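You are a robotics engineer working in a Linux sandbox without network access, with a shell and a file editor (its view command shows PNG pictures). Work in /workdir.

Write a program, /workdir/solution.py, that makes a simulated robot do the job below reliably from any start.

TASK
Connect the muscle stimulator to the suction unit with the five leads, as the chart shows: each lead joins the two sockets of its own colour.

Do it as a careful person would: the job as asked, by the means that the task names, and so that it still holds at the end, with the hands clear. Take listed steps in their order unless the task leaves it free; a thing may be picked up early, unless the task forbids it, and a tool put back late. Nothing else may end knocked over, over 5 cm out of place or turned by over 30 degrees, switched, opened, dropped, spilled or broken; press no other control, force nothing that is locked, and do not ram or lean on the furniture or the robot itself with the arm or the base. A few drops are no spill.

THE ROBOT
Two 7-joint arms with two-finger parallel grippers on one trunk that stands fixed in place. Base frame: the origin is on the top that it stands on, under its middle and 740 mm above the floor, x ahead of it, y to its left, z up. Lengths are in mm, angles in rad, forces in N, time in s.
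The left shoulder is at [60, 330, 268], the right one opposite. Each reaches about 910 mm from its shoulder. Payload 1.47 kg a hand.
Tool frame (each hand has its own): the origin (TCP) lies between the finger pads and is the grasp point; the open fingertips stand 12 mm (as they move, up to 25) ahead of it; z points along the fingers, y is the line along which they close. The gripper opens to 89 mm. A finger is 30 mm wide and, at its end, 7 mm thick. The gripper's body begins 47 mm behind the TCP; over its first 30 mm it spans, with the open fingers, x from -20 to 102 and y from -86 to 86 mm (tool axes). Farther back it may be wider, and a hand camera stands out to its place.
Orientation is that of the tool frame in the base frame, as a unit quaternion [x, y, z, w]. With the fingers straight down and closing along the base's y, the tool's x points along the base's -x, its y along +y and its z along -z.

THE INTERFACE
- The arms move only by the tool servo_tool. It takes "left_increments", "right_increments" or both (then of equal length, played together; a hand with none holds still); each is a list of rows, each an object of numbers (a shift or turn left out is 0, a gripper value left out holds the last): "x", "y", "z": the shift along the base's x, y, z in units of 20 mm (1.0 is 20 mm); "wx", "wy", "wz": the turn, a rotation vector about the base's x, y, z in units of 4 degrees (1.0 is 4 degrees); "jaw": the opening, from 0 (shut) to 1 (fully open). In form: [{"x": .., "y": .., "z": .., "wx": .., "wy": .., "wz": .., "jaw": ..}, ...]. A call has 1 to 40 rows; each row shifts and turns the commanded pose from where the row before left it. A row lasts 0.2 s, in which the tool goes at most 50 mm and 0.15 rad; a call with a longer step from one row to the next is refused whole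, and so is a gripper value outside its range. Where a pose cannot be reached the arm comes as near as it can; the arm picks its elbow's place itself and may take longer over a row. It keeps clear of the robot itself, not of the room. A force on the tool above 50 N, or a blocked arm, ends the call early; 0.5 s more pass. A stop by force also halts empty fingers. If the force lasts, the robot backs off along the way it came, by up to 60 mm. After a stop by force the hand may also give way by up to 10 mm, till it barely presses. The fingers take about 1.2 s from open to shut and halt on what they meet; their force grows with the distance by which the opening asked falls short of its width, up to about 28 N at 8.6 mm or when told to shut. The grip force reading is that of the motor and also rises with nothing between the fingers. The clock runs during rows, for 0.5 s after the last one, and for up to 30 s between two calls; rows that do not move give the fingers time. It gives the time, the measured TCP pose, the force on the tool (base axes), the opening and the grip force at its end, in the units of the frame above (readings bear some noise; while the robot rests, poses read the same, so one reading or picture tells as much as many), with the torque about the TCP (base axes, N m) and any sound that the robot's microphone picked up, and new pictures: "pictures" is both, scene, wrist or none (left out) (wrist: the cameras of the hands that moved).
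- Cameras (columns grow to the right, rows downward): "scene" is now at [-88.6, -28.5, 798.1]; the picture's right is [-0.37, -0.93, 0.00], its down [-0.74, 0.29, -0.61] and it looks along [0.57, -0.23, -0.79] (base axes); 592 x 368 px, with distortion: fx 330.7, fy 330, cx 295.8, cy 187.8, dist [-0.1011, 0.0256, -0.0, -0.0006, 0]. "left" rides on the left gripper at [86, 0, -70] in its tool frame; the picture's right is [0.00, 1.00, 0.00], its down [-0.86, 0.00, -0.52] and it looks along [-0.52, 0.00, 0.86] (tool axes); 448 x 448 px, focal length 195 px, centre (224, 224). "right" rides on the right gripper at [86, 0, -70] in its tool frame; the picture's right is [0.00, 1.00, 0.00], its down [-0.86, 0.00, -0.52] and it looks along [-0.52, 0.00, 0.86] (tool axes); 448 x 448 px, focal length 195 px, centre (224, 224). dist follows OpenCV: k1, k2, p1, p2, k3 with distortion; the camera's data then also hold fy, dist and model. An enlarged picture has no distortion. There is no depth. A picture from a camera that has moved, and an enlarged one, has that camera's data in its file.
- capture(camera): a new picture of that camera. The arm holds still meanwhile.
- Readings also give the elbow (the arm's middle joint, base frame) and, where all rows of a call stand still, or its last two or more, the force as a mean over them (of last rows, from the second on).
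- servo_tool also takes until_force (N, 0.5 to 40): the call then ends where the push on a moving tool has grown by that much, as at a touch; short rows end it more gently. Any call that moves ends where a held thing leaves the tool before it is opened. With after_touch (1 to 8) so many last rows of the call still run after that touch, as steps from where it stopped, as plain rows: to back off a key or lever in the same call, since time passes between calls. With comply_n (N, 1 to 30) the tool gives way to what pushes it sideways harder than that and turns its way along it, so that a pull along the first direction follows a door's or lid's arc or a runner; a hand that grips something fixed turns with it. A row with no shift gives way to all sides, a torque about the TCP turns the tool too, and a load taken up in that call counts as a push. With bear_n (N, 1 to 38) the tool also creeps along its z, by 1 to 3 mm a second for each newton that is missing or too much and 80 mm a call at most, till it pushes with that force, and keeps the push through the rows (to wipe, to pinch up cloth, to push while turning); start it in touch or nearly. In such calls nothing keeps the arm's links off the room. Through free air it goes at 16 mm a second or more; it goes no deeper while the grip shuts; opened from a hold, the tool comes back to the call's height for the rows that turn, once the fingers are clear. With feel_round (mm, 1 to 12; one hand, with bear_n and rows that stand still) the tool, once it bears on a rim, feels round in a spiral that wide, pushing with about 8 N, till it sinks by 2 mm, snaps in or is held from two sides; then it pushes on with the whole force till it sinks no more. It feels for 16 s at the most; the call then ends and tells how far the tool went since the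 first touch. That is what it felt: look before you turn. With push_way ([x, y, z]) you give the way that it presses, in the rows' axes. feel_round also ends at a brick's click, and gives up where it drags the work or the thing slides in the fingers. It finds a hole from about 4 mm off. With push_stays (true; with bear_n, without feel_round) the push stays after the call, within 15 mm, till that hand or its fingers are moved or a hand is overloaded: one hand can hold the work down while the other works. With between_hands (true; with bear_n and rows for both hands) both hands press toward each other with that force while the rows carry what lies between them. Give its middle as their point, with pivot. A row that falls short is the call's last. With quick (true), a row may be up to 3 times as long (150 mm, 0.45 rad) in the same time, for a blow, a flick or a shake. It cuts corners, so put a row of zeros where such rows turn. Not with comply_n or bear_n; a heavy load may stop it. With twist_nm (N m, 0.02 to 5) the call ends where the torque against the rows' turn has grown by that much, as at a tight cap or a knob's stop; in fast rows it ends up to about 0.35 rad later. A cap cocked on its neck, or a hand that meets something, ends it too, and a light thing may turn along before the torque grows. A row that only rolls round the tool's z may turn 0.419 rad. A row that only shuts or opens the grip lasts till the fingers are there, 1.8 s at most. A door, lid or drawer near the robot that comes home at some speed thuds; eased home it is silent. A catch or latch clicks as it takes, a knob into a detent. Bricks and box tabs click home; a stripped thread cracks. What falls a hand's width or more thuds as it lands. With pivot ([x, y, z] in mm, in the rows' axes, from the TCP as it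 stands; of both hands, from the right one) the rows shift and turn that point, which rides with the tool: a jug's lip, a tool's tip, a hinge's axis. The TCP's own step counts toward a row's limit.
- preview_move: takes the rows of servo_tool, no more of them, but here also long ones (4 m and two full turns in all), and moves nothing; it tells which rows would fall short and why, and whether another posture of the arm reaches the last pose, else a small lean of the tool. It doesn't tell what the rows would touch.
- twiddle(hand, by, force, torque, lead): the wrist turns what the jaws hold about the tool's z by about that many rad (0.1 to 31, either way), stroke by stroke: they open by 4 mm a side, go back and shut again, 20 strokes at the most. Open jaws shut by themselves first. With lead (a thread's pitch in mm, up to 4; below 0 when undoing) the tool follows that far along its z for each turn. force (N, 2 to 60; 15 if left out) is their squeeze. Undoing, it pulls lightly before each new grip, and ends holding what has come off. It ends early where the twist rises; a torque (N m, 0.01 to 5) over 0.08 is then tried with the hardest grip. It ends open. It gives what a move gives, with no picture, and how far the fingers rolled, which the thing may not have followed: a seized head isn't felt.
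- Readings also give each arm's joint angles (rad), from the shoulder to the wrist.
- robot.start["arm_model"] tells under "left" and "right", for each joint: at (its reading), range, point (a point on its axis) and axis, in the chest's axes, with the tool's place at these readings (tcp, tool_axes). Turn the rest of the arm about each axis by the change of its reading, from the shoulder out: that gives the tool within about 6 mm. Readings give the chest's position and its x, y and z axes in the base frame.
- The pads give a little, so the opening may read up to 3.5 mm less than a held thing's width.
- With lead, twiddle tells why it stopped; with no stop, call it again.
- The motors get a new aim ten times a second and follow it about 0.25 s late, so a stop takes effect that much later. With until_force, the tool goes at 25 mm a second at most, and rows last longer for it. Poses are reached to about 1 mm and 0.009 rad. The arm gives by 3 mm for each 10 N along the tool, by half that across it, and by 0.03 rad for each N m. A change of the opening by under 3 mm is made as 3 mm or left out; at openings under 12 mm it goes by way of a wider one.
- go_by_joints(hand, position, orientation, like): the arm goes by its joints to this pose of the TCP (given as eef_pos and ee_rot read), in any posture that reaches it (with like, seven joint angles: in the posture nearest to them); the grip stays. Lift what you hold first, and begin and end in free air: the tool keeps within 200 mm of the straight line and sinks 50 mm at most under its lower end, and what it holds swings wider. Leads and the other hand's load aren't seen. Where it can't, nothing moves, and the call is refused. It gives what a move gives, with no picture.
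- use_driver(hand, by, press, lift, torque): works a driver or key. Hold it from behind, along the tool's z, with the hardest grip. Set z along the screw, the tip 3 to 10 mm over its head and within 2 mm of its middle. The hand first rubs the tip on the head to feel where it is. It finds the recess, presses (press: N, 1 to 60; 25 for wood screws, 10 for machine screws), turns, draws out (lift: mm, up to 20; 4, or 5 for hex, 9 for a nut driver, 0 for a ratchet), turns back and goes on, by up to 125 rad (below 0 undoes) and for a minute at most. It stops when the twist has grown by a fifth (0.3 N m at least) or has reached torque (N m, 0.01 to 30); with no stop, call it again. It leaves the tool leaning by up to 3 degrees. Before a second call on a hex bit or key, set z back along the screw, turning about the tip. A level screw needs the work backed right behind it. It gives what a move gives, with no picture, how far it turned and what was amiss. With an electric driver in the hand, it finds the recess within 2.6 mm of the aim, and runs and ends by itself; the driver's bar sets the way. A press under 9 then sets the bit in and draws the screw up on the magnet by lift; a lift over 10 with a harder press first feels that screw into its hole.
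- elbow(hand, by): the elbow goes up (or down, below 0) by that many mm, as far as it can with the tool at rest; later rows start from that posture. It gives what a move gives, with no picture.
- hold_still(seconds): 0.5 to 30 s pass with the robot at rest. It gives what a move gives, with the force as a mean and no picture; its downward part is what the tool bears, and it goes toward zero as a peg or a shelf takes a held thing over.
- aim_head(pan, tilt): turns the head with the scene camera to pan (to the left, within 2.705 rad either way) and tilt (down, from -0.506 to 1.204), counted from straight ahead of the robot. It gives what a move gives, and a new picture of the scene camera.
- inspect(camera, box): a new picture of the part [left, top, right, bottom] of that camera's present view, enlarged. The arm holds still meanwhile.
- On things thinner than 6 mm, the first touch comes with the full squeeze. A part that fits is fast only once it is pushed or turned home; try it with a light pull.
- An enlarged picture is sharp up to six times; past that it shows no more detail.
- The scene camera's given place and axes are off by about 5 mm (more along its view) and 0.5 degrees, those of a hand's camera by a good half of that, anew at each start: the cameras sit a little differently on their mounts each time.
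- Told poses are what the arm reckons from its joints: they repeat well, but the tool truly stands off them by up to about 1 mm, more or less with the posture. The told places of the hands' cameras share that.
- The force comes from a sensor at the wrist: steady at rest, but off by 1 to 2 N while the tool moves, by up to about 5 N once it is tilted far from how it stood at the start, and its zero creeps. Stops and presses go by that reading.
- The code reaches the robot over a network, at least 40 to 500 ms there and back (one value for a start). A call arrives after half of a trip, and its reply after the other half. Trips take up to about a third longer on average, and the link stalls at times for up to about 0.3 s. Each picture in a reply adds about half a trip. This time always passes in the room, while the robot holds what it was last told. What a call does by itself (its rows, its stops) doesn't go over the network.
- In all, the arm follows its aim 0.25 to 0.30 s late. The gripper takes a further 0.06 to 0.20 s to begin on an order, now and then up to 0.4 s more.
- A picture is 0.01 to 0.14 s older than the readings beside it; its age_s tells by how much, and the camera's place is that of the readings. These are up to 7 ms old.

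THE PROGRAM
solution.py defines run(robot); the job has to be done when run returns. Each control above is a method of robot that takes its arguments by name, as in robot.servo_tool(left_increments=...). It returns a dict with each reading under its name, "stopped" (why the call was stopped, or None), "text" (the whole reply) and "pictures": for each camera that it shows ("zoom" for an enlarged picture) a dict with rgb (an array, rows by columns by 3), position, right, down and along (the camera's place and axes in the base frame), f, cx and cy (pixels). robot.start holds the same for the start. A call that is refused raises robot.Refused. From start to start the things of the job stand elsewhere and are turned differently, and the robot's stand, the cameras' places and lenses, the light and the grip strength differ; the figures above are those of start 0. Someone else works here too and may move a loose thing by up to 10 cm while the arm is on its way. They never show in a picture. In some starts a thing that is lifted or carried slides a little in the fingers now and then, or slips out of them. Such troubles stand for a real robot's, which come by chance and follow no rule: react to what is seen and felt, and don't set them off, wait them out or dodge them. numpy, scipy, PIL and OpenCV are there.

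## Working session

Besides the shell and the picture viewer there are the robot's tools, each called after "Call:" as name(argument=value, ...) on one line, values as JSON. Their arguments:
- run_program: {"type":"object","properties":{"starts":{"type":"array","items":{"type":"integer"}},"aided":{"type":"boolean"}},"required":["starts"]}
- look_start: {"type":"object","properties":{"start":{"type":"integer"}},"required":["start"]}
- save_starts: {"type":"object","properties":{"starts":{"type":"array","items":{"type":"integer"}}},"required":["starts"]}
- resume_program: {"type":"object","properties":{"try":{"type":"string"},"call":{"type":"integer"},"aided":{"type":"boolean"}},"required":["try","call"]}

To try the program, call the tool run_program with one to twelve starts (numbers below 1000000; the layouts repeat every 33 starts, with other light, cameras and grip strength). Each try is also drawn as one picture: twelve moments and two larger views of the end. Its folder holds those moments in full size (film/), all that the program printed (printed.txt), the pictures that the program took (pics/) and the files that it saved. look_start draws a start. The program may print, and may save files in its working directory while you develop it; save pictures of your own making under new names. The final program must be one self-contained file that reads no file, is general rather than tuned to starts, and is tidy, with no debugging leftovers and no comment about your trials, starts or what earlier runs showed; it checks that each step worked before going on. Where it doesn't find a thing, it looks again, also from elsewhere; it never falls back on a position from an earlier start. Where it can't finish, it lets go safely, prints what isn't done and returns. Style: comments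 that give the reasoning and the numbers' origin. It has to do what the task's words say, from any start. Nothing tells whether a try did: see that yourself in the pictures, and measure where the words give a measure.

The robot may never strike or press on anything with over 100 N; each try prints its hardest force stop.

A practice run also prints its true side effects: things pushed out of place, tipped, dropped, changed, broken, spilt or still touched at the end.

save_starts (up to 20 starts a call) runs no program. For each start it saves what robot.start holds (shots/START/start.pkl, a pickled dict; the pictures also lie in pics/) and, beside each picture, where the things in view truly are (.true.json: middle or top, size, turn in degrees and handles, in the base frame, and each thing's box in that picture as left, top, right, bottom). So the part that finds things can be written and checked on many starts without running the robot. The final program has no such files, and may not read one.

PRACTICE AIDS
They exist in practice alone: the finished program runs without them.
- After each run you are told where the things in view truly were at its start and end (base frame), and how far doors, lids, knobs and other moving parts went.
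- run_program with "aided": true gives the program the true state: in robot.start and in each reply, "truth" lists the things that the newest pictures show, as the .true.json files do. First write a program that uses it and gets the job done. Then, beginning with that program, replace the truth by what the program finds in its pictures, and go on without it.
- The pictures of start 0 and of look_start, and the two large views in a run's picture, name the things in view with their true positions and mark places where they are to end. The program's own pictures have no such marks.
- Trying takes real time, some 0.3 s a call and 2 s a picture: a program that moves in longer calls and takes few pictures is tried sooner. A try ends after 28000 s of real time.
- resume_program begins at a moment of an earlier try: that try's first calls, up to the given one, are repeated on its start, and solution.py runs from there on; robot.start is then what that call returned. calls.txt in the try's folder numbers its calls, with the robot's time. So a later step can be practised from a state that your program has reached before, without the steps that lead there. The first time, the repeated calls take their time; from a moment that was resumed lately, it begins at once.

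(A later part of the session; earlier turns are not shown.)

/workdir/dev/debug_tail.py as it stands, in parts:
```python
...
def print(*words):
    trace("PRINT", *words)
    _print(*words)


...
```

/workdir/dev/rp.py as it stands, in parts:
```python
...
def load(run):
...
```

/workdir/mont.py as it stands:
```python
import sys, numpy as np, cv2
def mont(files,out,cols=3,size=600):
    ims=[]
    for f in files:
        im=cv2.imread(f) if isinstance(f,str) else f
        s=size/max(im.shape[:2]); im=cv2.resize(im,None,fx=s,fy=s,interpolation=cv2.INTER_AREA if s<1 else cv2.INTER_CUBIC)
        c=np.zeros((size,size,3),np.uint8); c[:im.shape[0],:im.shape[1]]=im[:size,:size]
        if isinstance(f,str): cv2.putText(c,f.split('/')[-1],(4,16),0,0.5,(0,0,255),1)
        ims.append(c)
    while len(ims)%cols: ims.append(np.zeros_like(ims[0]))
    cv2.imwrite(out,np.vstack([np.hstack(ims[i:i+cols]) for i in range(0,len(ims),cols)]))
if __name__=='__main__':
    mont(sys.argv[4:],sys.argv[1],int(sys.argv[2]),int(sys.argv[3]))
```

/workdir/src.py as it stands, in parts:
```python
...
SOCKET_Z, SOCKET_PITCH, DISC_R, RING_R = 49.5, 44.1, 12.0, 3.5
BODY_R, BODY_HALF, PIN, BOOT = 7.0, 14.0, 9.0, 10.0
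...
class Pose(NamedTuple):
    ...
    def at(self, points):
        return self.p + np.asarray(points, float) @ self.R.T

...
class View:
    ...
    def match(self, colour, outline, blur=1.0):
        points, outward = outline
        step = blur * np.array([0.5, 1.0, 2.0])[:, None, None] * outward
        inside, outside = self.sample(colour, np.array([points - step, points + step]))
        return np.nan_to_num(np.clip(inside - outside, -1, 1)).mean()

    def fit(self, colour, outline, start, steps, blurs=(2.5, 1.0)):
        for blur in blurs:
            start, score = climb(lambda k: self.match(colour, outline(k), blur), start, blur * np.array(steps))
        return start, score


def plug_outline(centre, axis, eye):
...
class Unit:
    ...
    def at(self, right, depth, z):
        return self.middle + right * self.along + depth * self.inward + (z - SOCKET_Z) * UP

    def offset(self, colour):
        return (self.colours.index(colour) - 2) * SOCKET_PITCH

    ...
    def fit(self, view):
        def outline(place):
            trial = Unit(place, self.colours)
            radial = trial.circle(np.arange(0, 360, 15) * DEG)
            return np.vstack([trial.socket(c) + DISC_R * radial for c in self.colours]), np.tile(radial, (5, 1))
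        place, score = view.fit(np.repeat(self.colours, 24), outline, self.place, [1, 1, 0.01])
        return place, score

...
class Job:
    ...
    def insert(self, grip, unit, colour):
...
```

Call:
resume_program(try="015_start0", call=35)

```text
start 0: the program ran to its end; ended at 77 s after 15 calls; force stops 0; side effects: es stim is still touched; picture: runs/016_start0/film.png
truly, at the start (base frame, mm): red lead middle [484.0, -297.0, 13.0]; red plug middle [258.0, -328.0, 17.0], turned 98.0 degrees; red plug middle [711.0, -267.0, 17.0], turned 99.0 degrees; yellow lead middle [476.0, -236.0, 13.0]; yellow plug middle [250.0, -266.0, 17.0], turned 98.0 degrees; yellow plug middle [703.0, -205.0, 17.0], turned -83.0 degrees; blue lead middle [489.0, -329.0, 13.0]; blue plug middle [262.0, -359.0, 17.0], turned 100.0 degrees; blue plug middle [715.0, -298.0, 17.0], turned -83.0 degrees; green lead middle [472.0, -205.0, 13.0]; green plug middle [245.0, -236.0, 17.0], turned 98.0 degrees; green plug middle [699.0, -175.0, 17.0], turned -83.0 degrees; black lead middle [480.0, -266.0, 13.0]; black plug middle [254.0, -297.0, 17.0], turned 101.0 degrees; black plug middle [707.0, -236.0, 17.0], turned -83.0 degrees; wiring chart middle [420.0, 122.0, 133.0], turned -11.0 degrees
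truly, at the end (base frame, mm): red lead middle [485.0, -298.0, 13.0]; red plug middle [259.0, -329.0, 17.0], turned 98.0 degrees; red plug middle [712.0, -268.0, 17.0], turned -85.0 degrees; yellow lead middle [476.0, -237.0, 13.0]; yellow plug middle [250.0, -268.0, 17.0], turned 98.0 degrees; yellow plug middle [704.0, -206.0, 17.0], turned -173.0 degrees; blue lead middle [489.0, -329.0, 13.0]; blue plug middle [263.0, -360.0, 17.0], turned -82.0 degrees; blue plug middle [716.0, -298.0, 17.0], turned 98.0 degrees; green lead middle [471.0, -231.0, 14.0]; green plug middle [255.0, -300.0, 17.0], turned 99.0 degrees; green plug middle [691.0, -177.0, 17.0], turned -82.0 degrees; black lead middle [522.0, -309.0, 21.0]; black plug middle [429.0, -194.0, 50.0], turned 173.0 degrees; black plug middle [696.0, -241.0, 17.0], turned -62.0 degrees; muscle stimulator middle [332.0, -137.0, 59.0], turned 8.0 degrees
[np.float64(1.661182438334663), np.float64(6.937129602023333), np.float64(12.489023929400688)] True
w 17.6
down [ 0.83 -0.8  -1.2 ] [ 0.1  0.3 -0.3]
shut 14.1 [ 1.23 -0.5  -1.  ] [-1.  -0.7  5.8]
lifted 14.1
[Plug(centre=array([ 255.29, -299.53,   17.  ]), heading=np.float64(3.3020983177492598), score=np.float64(0.8362537026405334))] [ 254.36 -297.59   17.  ]
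```

```bash
cd /workdir; ls runs/016_start0/pics; python3 - <<'EOF'
import glob,cv2
from mont import mont
f=sorted(glob.glob('runs/016_start0/pics/*_zoom.png'))[-4:]
mont([cv2.imread(x) for x in f],'v/a.png',4,420)
EOF
```

```text
046_zoom.json
046_zoom.png
047_right.json
047_right.png
053_zoom.json
053_zoom.png
056_zoom.json
056_zoom.png
058_zoom.json
058_zoom.png
063_zoom.json
063_zoom.png
```

View /workdir/v/a.png

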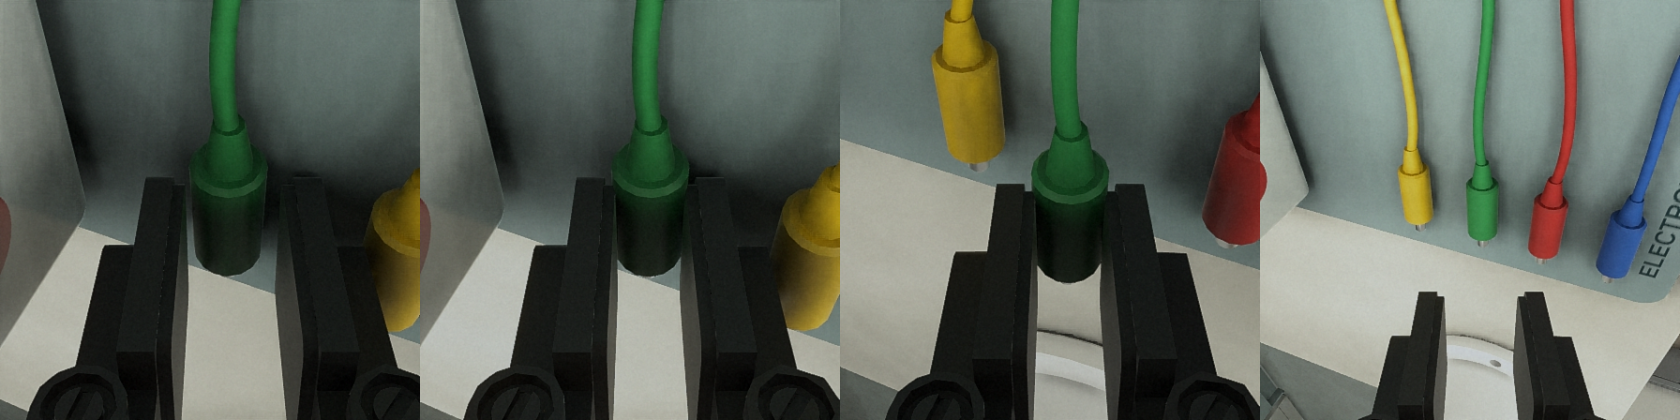

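```bash
cd /workdir && cat kin.py lay.py; tail -12 runs/013_start0/log.txt | cut -c1-200; python3 - <<'EOF'
import pickle
s=pickle.load(open('shots/0/start.pkl','rb'))
for j in s['arm_model']['right']['joints'] if 'joints' in s['arm_model']['right'] else []: print(j)
print(s['arm_model']['right'].keys())
EOF
```

```text
from base import *
class Kin:
    def __init__(s,start,side):
        m=start['arm_model'][side]; s.at=np.array(m['at']); s.lim=np.array(m['range'])
        c=np.array(start['chest position'])
        s.pt=np.array(m['point'])+c; s.ax=np.array([unit(a) for a in m['axis']]); s.tcp=np.array(m['tcp'])+c; s.R0=np.array(m['tool_axes']).T
    def fk(s,q):
        R=np.eye(3); t=np.zeros(3); P=[];Ax=[]
        for p,a,d in zip(s.pt,s.ax,q-s.at):
            P.append(R@p+t); Ax.append(R@a)
            r=cv2.Rodrigues(a*d)[0]
            t=R@(p-r@p)+t; R=R@r
        return R@s.tcp+t,R@s.R0,np.array(P),np.array(Ax)
    def ik(s,q,p,R,it=200):
        q=np.array(q,float)
        for i in range(it):
            tp,tR,P,Ax=s.fk(q)
            e=np.r_[(p-tp)/200,Rot.from_matrix(R@tR.T).as_rotvec()]
            n=np.linalg.norm(e)
            if n<1e-3: break
            J=np.vstack([np.cross(Ax,tp-P).T/200,Ax.T])
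            q=q+J.T@np.linalg.solve(J@J.T+1e-3*np.eye(6),e*min(1,0.1/n))
        return q,n
import json, numpy as np
L=[]
for i in range(33):
    T={}
    for c in ['scene','left','right']:
        for t in json.load(open(f'shots/{i}/pics/000_{c}.true.json'))['things']:
            T[(t['name'],tuple(t['centre']))]=t
    ls={t['name']:np.array(t['centre'][:2]) for t in T.values() if 'lead' in t['name']}
    V=ls['green lead']-ls['blue lead']; yaw=np.arctan2(V[1],V[0])-np.pi/2
    m=np.mean(list(ls.values()),0); V=np.array([-np.sin(yaw),np.cos(yaw)])
    O=m+60*V
    ch=[(t['centre'],t['yaw']) for t in T.values() if 'chart' in t['name']]
    L.append((round(O[0]),round(O[1]),round(np.degrees(yaw),1)))
    if __name__=='__main__':
        U=np.array([V[1],-V[0]]); S=np.array([60,-330])
        print(i,L[-1],'near',[round(np.linalg.norm(O-224*U+v*V-S)) for v in (2,-29,-60,-91,-122)],'far',[round(np.linalg.norm(O+224*U+v*V-S)) for v in (2,-122)],'redsock',round(np.linalg.norm(O-220*U+10*V-S)), 'chart',[(round((np.array(c[0][:2])-O)@U),round((np.array(c[0][:2])-O)@V),round(c[1]-np.degrees(yaw))) for c in ch])
depth ((9.800000000000015), np.float32(0.61443526)) tool 11.69
   pic 286
panel [0.35 0.01 0.  ] 0.68
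depths [11.8   0.47 11.8   0.49 11.8   0.12 11.8   0.51 11.8   0.24]
== black 390.20
   pic 288
plug Plug(centre=([ 769.77, -245.75,   17.  ]), heading=(3.4251034236101106), score=(0.5226878523826599)) near [Plug(centre=([ 788.95, -234.21,   17.  ]), heading=(0.4384963582513003), score=(0.592314
grasp [25.12 10.    0.  ] Grip(centre=([-6.87, -0.  , 22.14]), tilt=0.17453292519943295)
off 50.19
PRINT the right arm does not get to its place
off 40.07
PRINT Not done: the right arm does not get to its place
dict_keys(['at', 'range', 'point', 'axis', 'slides', 'tcp', 'tool_axes'])
```

```bash
cd /workdir && python3 lay.py | cut -c1-130; python3 - <<'EOF'
import pickle, numpy as np
s=pickle.load(open('shots/0/start.pkl','rb'))
m=s['arm_model']['right']
print(np.array(m['range'])); print(np.array(m['point'])); print(np.array(m['axis'])); print(m['at'])
EOF
tail -14 runs/013_start0/calls.txt; ls runs/013_start0/film
```

```text
0 (472, -207, np.float64(7.8)) near [212, 204, 201, 202, 209] far [652, 651] redsock 218 chart [(-7, 333, -19)]
1 (417, -326, np.float64(-8.8)) near [142, 132, 129, 133, 143] far [580, 580] redsock 149 chart [(-28, 333, -5)]
2 (436, -321, np.float64(-7.4)) near [160, 151, 148, 152, 161] far [599, 599] redsock 166 chart [(-46, 331, -10)]
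3 (452, -342, np.float64(0.0)) near [168, 172, 182, 197, 214] far [616, 630] redsock 172 chart [(35, 284, -1)]
4 (459, -161, np.float64(12.5)) near [218, 208, 203, 203, 207] far [655, 652] redsock 224 chart [(2, 281, 3)]
5 (417, -386, np.float64(-7.4)) near [137, 142, 154, 170, 190] far [585, 600] redsock 141 chart [(27, 279, -3)]
6 (527, -270, np.float64(14.4)) near [250, 259, 271, 286, 303] far [694, 715] redsock 252 chart [(-46, 308, -6)]
7 (471, -194, np.float64(12.1)) near [212, 207, 207, 211, 220] far [656, 659] redsock 218 chart [(34, 310, 13)]
8 (473, -298, np.float64(10.2)) near [192, 201, 214, 230, 249] far [637, 657] redsock 195 chart [(5, 303, 2)]
9 (454, -219, np.float64(12.9)) near [187, 186, 189, 198, 211] far [634, 641] redsock 192 chart []
10 (483, -165, np.float64(6.5)) near [245, 232, 222, 216, 215] far [673, 663] redsock 253 chart [(-17, 316, 13)]
11 (503, -228, np.float64(12.0)) near [231, 232, 237, 245, 258] far [679, 688] redsock 235 chart [(-5, 320, -2)]
12 (481, -215, np.float64(13.9)) near [213, 213, 218, 227, 240] far [660, 670] redsock 217 chart []
13 (427, -307, np.float64(-5.5)) near [152, 142, 139, 143, 153] far [590, 591] redsock 159 chart [(5, 284, -4)]
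14 (418, -306, np.float64(-9.2)) near [150, 136, 127, 126, 132] far [579, 575] redsock 158 chart [(19, 283, 1)]
15 (483, -242, np.float64(7.4)) near [210, 207, 208, 215, 225] far [656, 661] redsock 215 chart [(-11, 321, 8)]
16 (489, -189, np.float64(8.3)) near [235, 226, 221, 221, 225] far [673, 670] redsock 241 chart [(-35, 350, -7)]
17 (473, -194, np.float64(14.9)) near [212, 210, 213, 220, 231] far [659, 665] redsock 217 chart [(52, 293, -4)]
18 (470, -263, np.float64(2.7)) near [195, 190, 189, 194, 203] far [639, 641] redsock 201 chart [(21, 296, -2)]
19 (411, -213, np.float64(1.4)) near [170, 152, 138, 131, 130] far [588, 578] redsock 179 chart [(-15, 316, -14)]
20 (494, -218, np.float64(4.6)) near [231, 223, 218, 218, 222] far [670, 667] redsock 238 chart []
21 (477, -272, np.float64(5.1)) near [198, 196, 200, 208, 221] far [645, 652] redsock 203 chart [(13, 301, 9)]
22 (462, -219, np.float64(10.7)) near [195, 192, 194, 200, 211] far [641, 646] redsock 201 chart [(29, 306, 11)]
23 (446, -221, np.float64(1.4)) near [193, 179, 169, 165, 166] far [621, 613] redsock 201 chart [(-1, 318, -1)]
24 (462, -188, np.float64(12.9)) near [206, 200, 200, 204, 213] far [649, 652] redsock 212 chart [(15, 297, 0)]
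25 (475, -305, np.float64(8.3)) near [193, 201, 213, 228, 247] far [639, 657] redsock 196 chart [(-41, 290, 4)]
26 (491, -250, np.float64(7.4)) near [215, 214, 217, 224, 235] far [662, 669] redsock 220 chart [(-3, 280, -1)]
27 (424, -285, np.float64(0.9)) near [147, 141, 142, 150, 163] far [590, 594] redsock 153 chart [(-41, 285, 0)]
28 (460, -142, np.float64(9.7)) near [235, 221, 210, 204, 202] far [661, 650] redsock 243 chart [(-41, 285, 4)]
29 (583, -293, np.float64(35.2)) near [351, 375, 400, 426, 453] far [725, 779] redsock 347 chart [(-3, 335, -20)]
30 (496, -253, np.float64(10.1)) near [219, 221, 227, 237, 251] far [667, 678] redsock 223 chart [(-19, 329, -10)]
31 (469, -167, np.float64(8.3)) near [229, 217, 208, 204, 205] far [660, 653] redsock 236 chart [(55, 285, -5)]
32 (486, -111, np.float64(15.3)) near [265, 255, 248, 245, 246] far [701, 694] redsock 272 chart []
[[-3.05433  3.05433]
 [-2.02458  2.05949]
 [-3.05433  3.05433]
 [-0.05236  3.15905]
 [-3.05433  3.05433]
 [-1.65806  3.10669]
 [-3.05433  3.05433]]
[[  60.  -330.     0. ]
 [  60.  -330.     0. ]
 [  -8.3 -233.7  268.2]
 [  29.8 -263.5  288.6]
 [ 297.  -484.1  345.9]
 [ 297.  -484.1  345.9]
 [ 354.4 -533.9  248.8]]
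[[ 0.000e+00  0.000e+00  1.000e+00]
 [ 8.156e-01  5.787e-01  0.000e+00]
 [-2.331e-01  3.285e-01  9.153e-01]
 [ 6.466e-01  7.554e-01 -1.064e-01]
 [ 7.544e-01 -6.539e-01 -5.740e-02]
 [ 6.550e-01  7.557e-01  1.000e-04]
 [-3.000e-04  4.000e-04 -1.000e+00]]
[-0.95365, -0.41452, 0.26738, 2.02999, 0.10699, 1.5139, 2.42793]
284 388.8 s servo_tool
285 390.2 s servo_tool
286 390.3 s inspect
287 395.3 s servo_tool
288 395.4 s inspect
289 397.0 s servo_tool
290 397.8 s servo_tool
291 398.6 s servo_tool
292 399.7 s servo_tool
293 401.2 s servo_tool
294 402.3 s servo_tool
295 403.3 s servo_tool
296 405.9 s servo_tool
297 406.9 s servo_tool
00_0s.png
01_29s.png
02_46s.png
03_70s.png
04_95s.png
05_126s.png
06_151s.png
07_186s.png
08_235s.png
09_294s.png
10_347s.png
11_407s.png
```

```bash
cd /workdir && python3 - <<'EOF'
import glob,cv2
from mont import mont
f=sorted(glob.glob('runs/013_start0/film/*.png'))[-4:]
mont([cv2.imread(x) for x in f],'v/a.png',2,592)
EOF
grep -v '  pic' runs/013_start0/log.txt | tail -14 | cut -c1-330; cat mont.py
```

```text
socket [-0.13 -0.79] 0.95
seat [97.31 -0.21  0.  ]
off 1.05
profile -2.7/0 -0.6/0 0.8/2 1.4/4 1.7/5 2.1/6 2.7/8 3.4/9 3.6/10 3.8/11 6.8/9 6.8/11 6.8/12 6.9/13 7.2/16 7.4/17 11.6/14 11.6/15 | lat [ 0.   -0.31 -0.35  0.1 ] [-0.07  0.52 -2.23  0.8 ]
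depth ((9.800000000000015), np.float32(0.61443526)) tool 11.69
panel [0.35 0.01 0.  ] 0.68
depths [11.8   0.47 11.8   0.49 11.8   0.12 11.8   0.51 11.8   0.24]
== black 390.20
plug Plug(centre=([ 769.77, -245.75,   17.  ]), heading=(3.4251034236101106), score=(0.5226878523826599)) near [Plug(centre=([ 788.95, -234.21,   17.  ]), heading=(0.4384963582513003), score=(0.5923141837120056))]
grasp [25.12 10.    0.  ] Grip(centre=([-6.87, -0.  , 22.14]), tilt=0.17453292519943295)
off 50.19
PRINT the right arm does not get to its place
off 40.07
PRINT Not done: the right arm does not get to its place
import sys, numpy as np, cv2
def mont(files,out,cols=3,size=600):
    ims=[]
    for f in files:
        im=cv2.imread(f) if isinstance(f,str) else f
        s=size/max(im.shape[:2]); im=cv2.resize(im,None,fx=s,fy=s,interpolation=cv2.INTER_AREA if s<1 else cv2.INTER_CUBIC)
        c=np.zeros((size,size,3),np.uint8); c[:im.shape[0],:im.shape[1]]=im[:size,:size]
        if isinstance(f,str): cv2.putText(c,f.split('/')[-1],(4,16),0,0.5,(0,0,255),1)
        ims.append(c)
    while len(ims)%cols: ims.append(np.zeros_like(ims[0]))
    cv2.imwrite(out,np.vstack([np.hstack(ims[i:i+cols]) for i in range(0,len(ims),cols)]))
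if __name__=='__main__':
    mont(sys.argv[4:],sys.argv[1],int(sys.argv[2]),int(sys.argv[3]))
```

View /workdir/v/a.png

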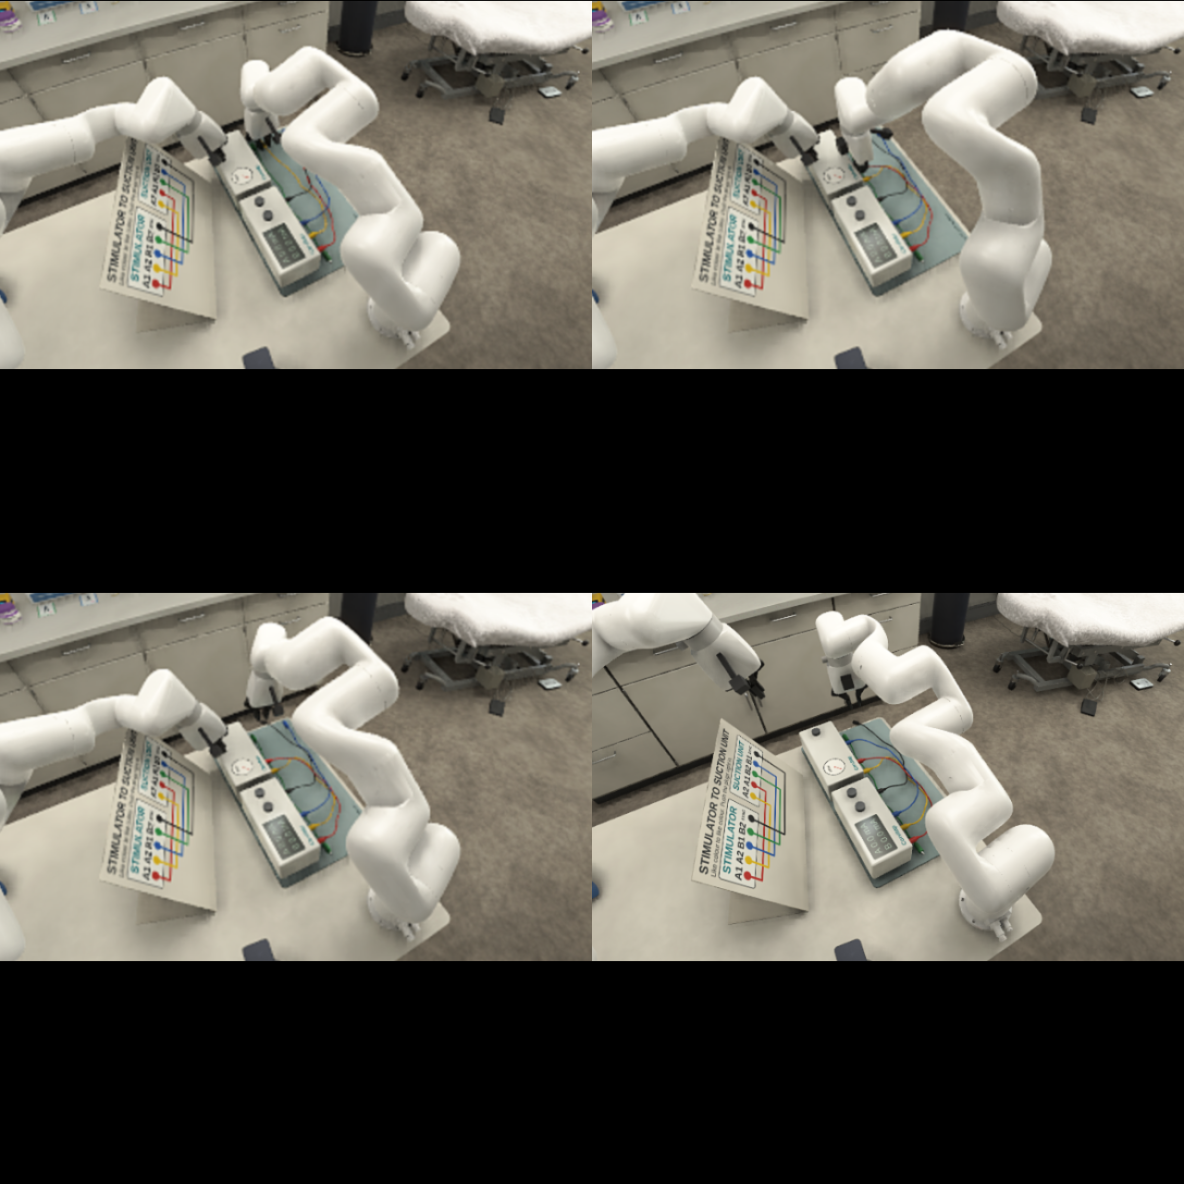

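```bash
cd /workdir && python3 - <<'EOF'
import glob,cv2,pickle,numpy as np
from mont import mont
a=sorted(glob.glob('runs/014_start0/pics/*_zoom.png'))[-1:]
b=sorted(glob.glob('runs/015_start0/pics/*_zoom.png'))[-4:-2]
mont(a+b,'v/a.png',3,448)
print([ (i,round(pickle.load(open(f'shots/{i}/start.pkl','rb'))['left_joint angles'][6],2)) for i in range(33)])
s=pickle.load(open('shots/0/start.pkl','rb')); print(np.array(s['arm_model']['left']['axis'])[6], np.array(s['arm_model']['left']['point'])[4:])
for i in range(0,33,4):
    s=pickle.load(open(f'shots/{i}/start.pkl','rb')); print(i,s['left_eef_pos'],s['left_joint angles'],s['right_eef_pos'])
EOF
```

```text
[(0, -2.5), (1, -2.3), (2, -2.41), (3, -2.31), (4, -2.48), (5, -2.17), (6, -2.35), (7, -2.46), (8, -2.42), (9, 2.11), (10, -2.49), (11, -2.38), (12, 2.67), (13, -2.31), (14, -2.22), (15, -2.26), (16, -2.4), (17, -2.4), (18, -2.27), (19, -2.3), (20, -2.41), (21, -2.3), (22, -2.41), (23, -2.3), (24, -2.42), (25, -2.28), (26, -2.39), (27, -2.24), (28, -2.47), (29, -2.2), (30, -2.29), (31, -2.42), (32, -2.46)]
[4.0e-04 1.3e-03 1.0e+00] [[283.3 451.2 361. ]
 [283.3 451.2 361. ]
 [343.9 405.3 264.1]]
0 [344.0, 405.1, 382.2] [1.314, -1.148, -0.681, 2.053, -0.691, 2.025, -2.496] [354.4, -533.9, 367.0]
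4 [461.8, 28.7, 387.0] [0.415, 0.113, 0.248, 1.454, -0.026, 1.58, -2.478] [411.8, -490.7, 309.1]
8 [462.1, -17.7, 363.8] [0.634, 0.206, 0.094, 1.398, -0.019, 1.539, -2.416] [68.8, -730.2, 377.0]
12 [446.4, 435.7, 326.2] [-1.075, -0.358, 0.675, 2.03, 0.225, 1.4, 2.672] [390.0, -406.8, 340.4]
16 [462.1, -21.5, 300.9] [0.593, 0.192, 0.14, 1.597, -0.028, 1.354, -2.405] [434.1, -330.1, 300.1]
20 [343.9, 405.0, 395.5] [1.443, -1.206, -0.653, 1.995, -0.735, 2.126, -2.41] [382.8, -514.0, 340.9]
24 [462.3, -10.2, 357.4] [0.529, 0.185, 0.199, 1.447, -0.037, 1.513, -2.416] [319.0, -435.4, 386.0]
28 [461.9, 23.9, 374.0] [0.408, 0.113, 0.265, 1.491, -0.03, 1.541, -2.47] [453.8, -448.1, 389.3]
32 [547.4, 34.0, 288.3] [0.077, 0.375, 0.595, 1.447, -0.211, 1.382, -2.463] [422.6, -303.0, 318.6]
```

View /workdir/v/a.png

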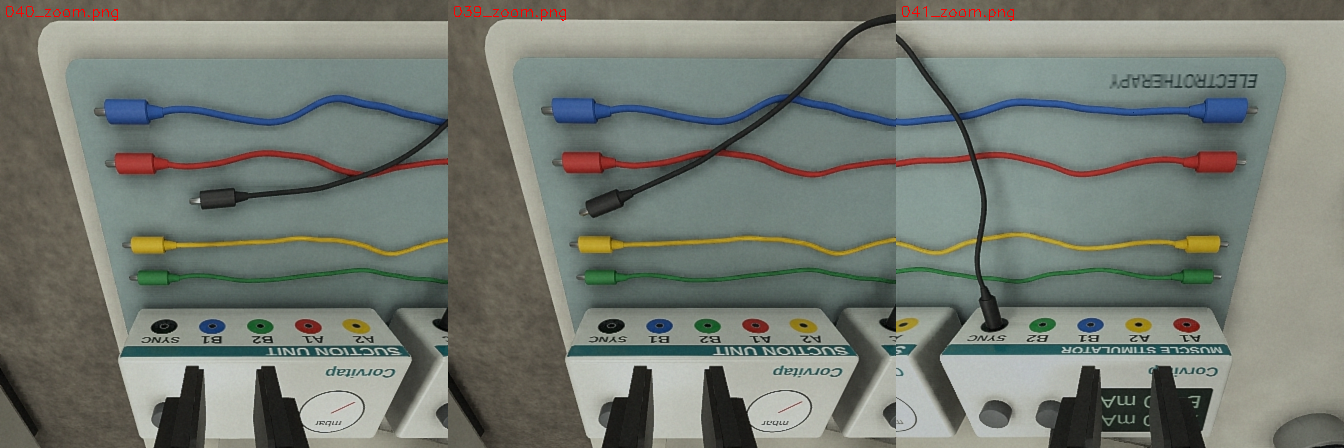

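```bash
cd /workdir && cat > dev/t7.py <<'EOF'
import sys; sys.path.insert(0,'/workdir'); sys.path.insert(0,'/workdir/dev')
from src import *
from rp import load
np.set_printoptions(precision=2,suppress=True,linewidth=200)
pics,shift,L=load('013_start0')
U=[Unit([339.24,-190.07,0.1325],[0,1,3,2,4]),Unit([597.23,-155.5,0.1325],[1,0,2,3,4])]
def depth_of(self, view, colour):
    def outline(k):
        centre = self.at(self.offset(colour) + k[1], k[0] - PIN - BODY_HALF, SOCKET_Z)
        points, outward = plug_outline(centre, self.inward, view.eye)
        return points[:-9], outward[:-9]
    guess = max(((d, s) for d in np.arange(0, PIN + 2, 0.5) for s in (-1, 0, 1)), key=lambda k: view.match(colour, outline(k)))
    k, score = view.fit(colour, outline, guess, [0.3, 0.3], [1.0])
    return k[0], k[1], score
for p in pics:
    if not p['label'].startswith('panel'): continue
    u=U[p['n']>26]; v=View(p,shift); u.place,s=u.fit(v)
    print(p['n'],' | '.join('%5.1f %4.1f %.2f'%depth_of(u,v,c) for c in u.colours))
EOF
python3 dev/t7.py
```

```text
4   5.4  0.3 0.03 |   7.6  0.2 0.03 |   8.7 -0.1 0.03 |   8.1 -0.8 0.03 |   9.9  0.1 0.07
8   8.4  0.4 0.03 |   7.9  0.1 0.03 |   8.7 -0.0 0.03 |   5.4  0.1 0.03 |   9.7 -0.5 0.84
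10   8.3  0.9 0.03 |   7.8  0.2 0.03 |   8.0 -0.4 0.03 |   5.5  0.2 0.03 |   9.5 -0.6 0.82
12   8.5  0.2 0.03 |   7.5  0.3 0.03 |   8.6  0.1 0.04 |   5.3  0.0 0.03 |   9.6 -0.5 0.82
14   8.4  0.6 0.03 |   7.6 -0.1 0.03 |   8.6  0.1 0.03 |   8.3  0.7 0.03 |   9.7 -0.3 0.84
18   8.7  0.2 0.03 |   7.8 -0.1 0.03 |   8.7  0.0 0.67 |   8.2 -0.4 0.03 |   9.7 -0.4 0.82
22   8.5  0.2 0.03 |   5.1  0.1 0.68 |   8.9  0.3 0.67 |   5.4  0.3 0.03 |   9.7 -0.4 0.84
26   7.7  0.2 0.69 |   4.8  0.6 0.67 |   8.9  0.3 0.67 |   8.3 -0.0 0.03 |   9.2 -0.4 0.83
27   5.8 -0.1 0.03 |   5.8  0.4 0.03 |   8.4 -0.4 0.03 |   8.4  0.2 0.03 |   8.9  0.9 0.08
31   8.8  0.3 0.68 |   8.7  0.0 0.03 |   8.1  0.1 0.03 |   5.7  0.2 0.03 |  -0.4  1.2 0.07
35   8.7  0.7 0.67 |   8.7  0.5 0.67 |   8.2  0.1 0.03 |   5.1 -0.2 0.04 |   8.8  0.8 0.07
37   8.6  0.5 0.68 |   8.9 -0.1 0.69 |   8.0  0.1 0.03 |   8.4 -0.0 0.03 |   8.4  1.1 0.06
39   8.8  0.5 0.68 |   8.9 -0.4 0.68 |   8.4  0.2 0.03 |   5.3 -0.2 0.03 |   8.8  0.9 0.06
41   8.6  0.7 0.67 |   8.9 -0.5 0.67 |   5.3  0.1 0.03 |   8.2 -0.1 0.03 |   8.8  0.9 0.07
45   8.8  0.8 0.68 |   9.0 -0.6 0.67 |   8.2  0.2 0.03 |   9.2 -0.4 0.65 |   8.9 -0.9 0.07
```

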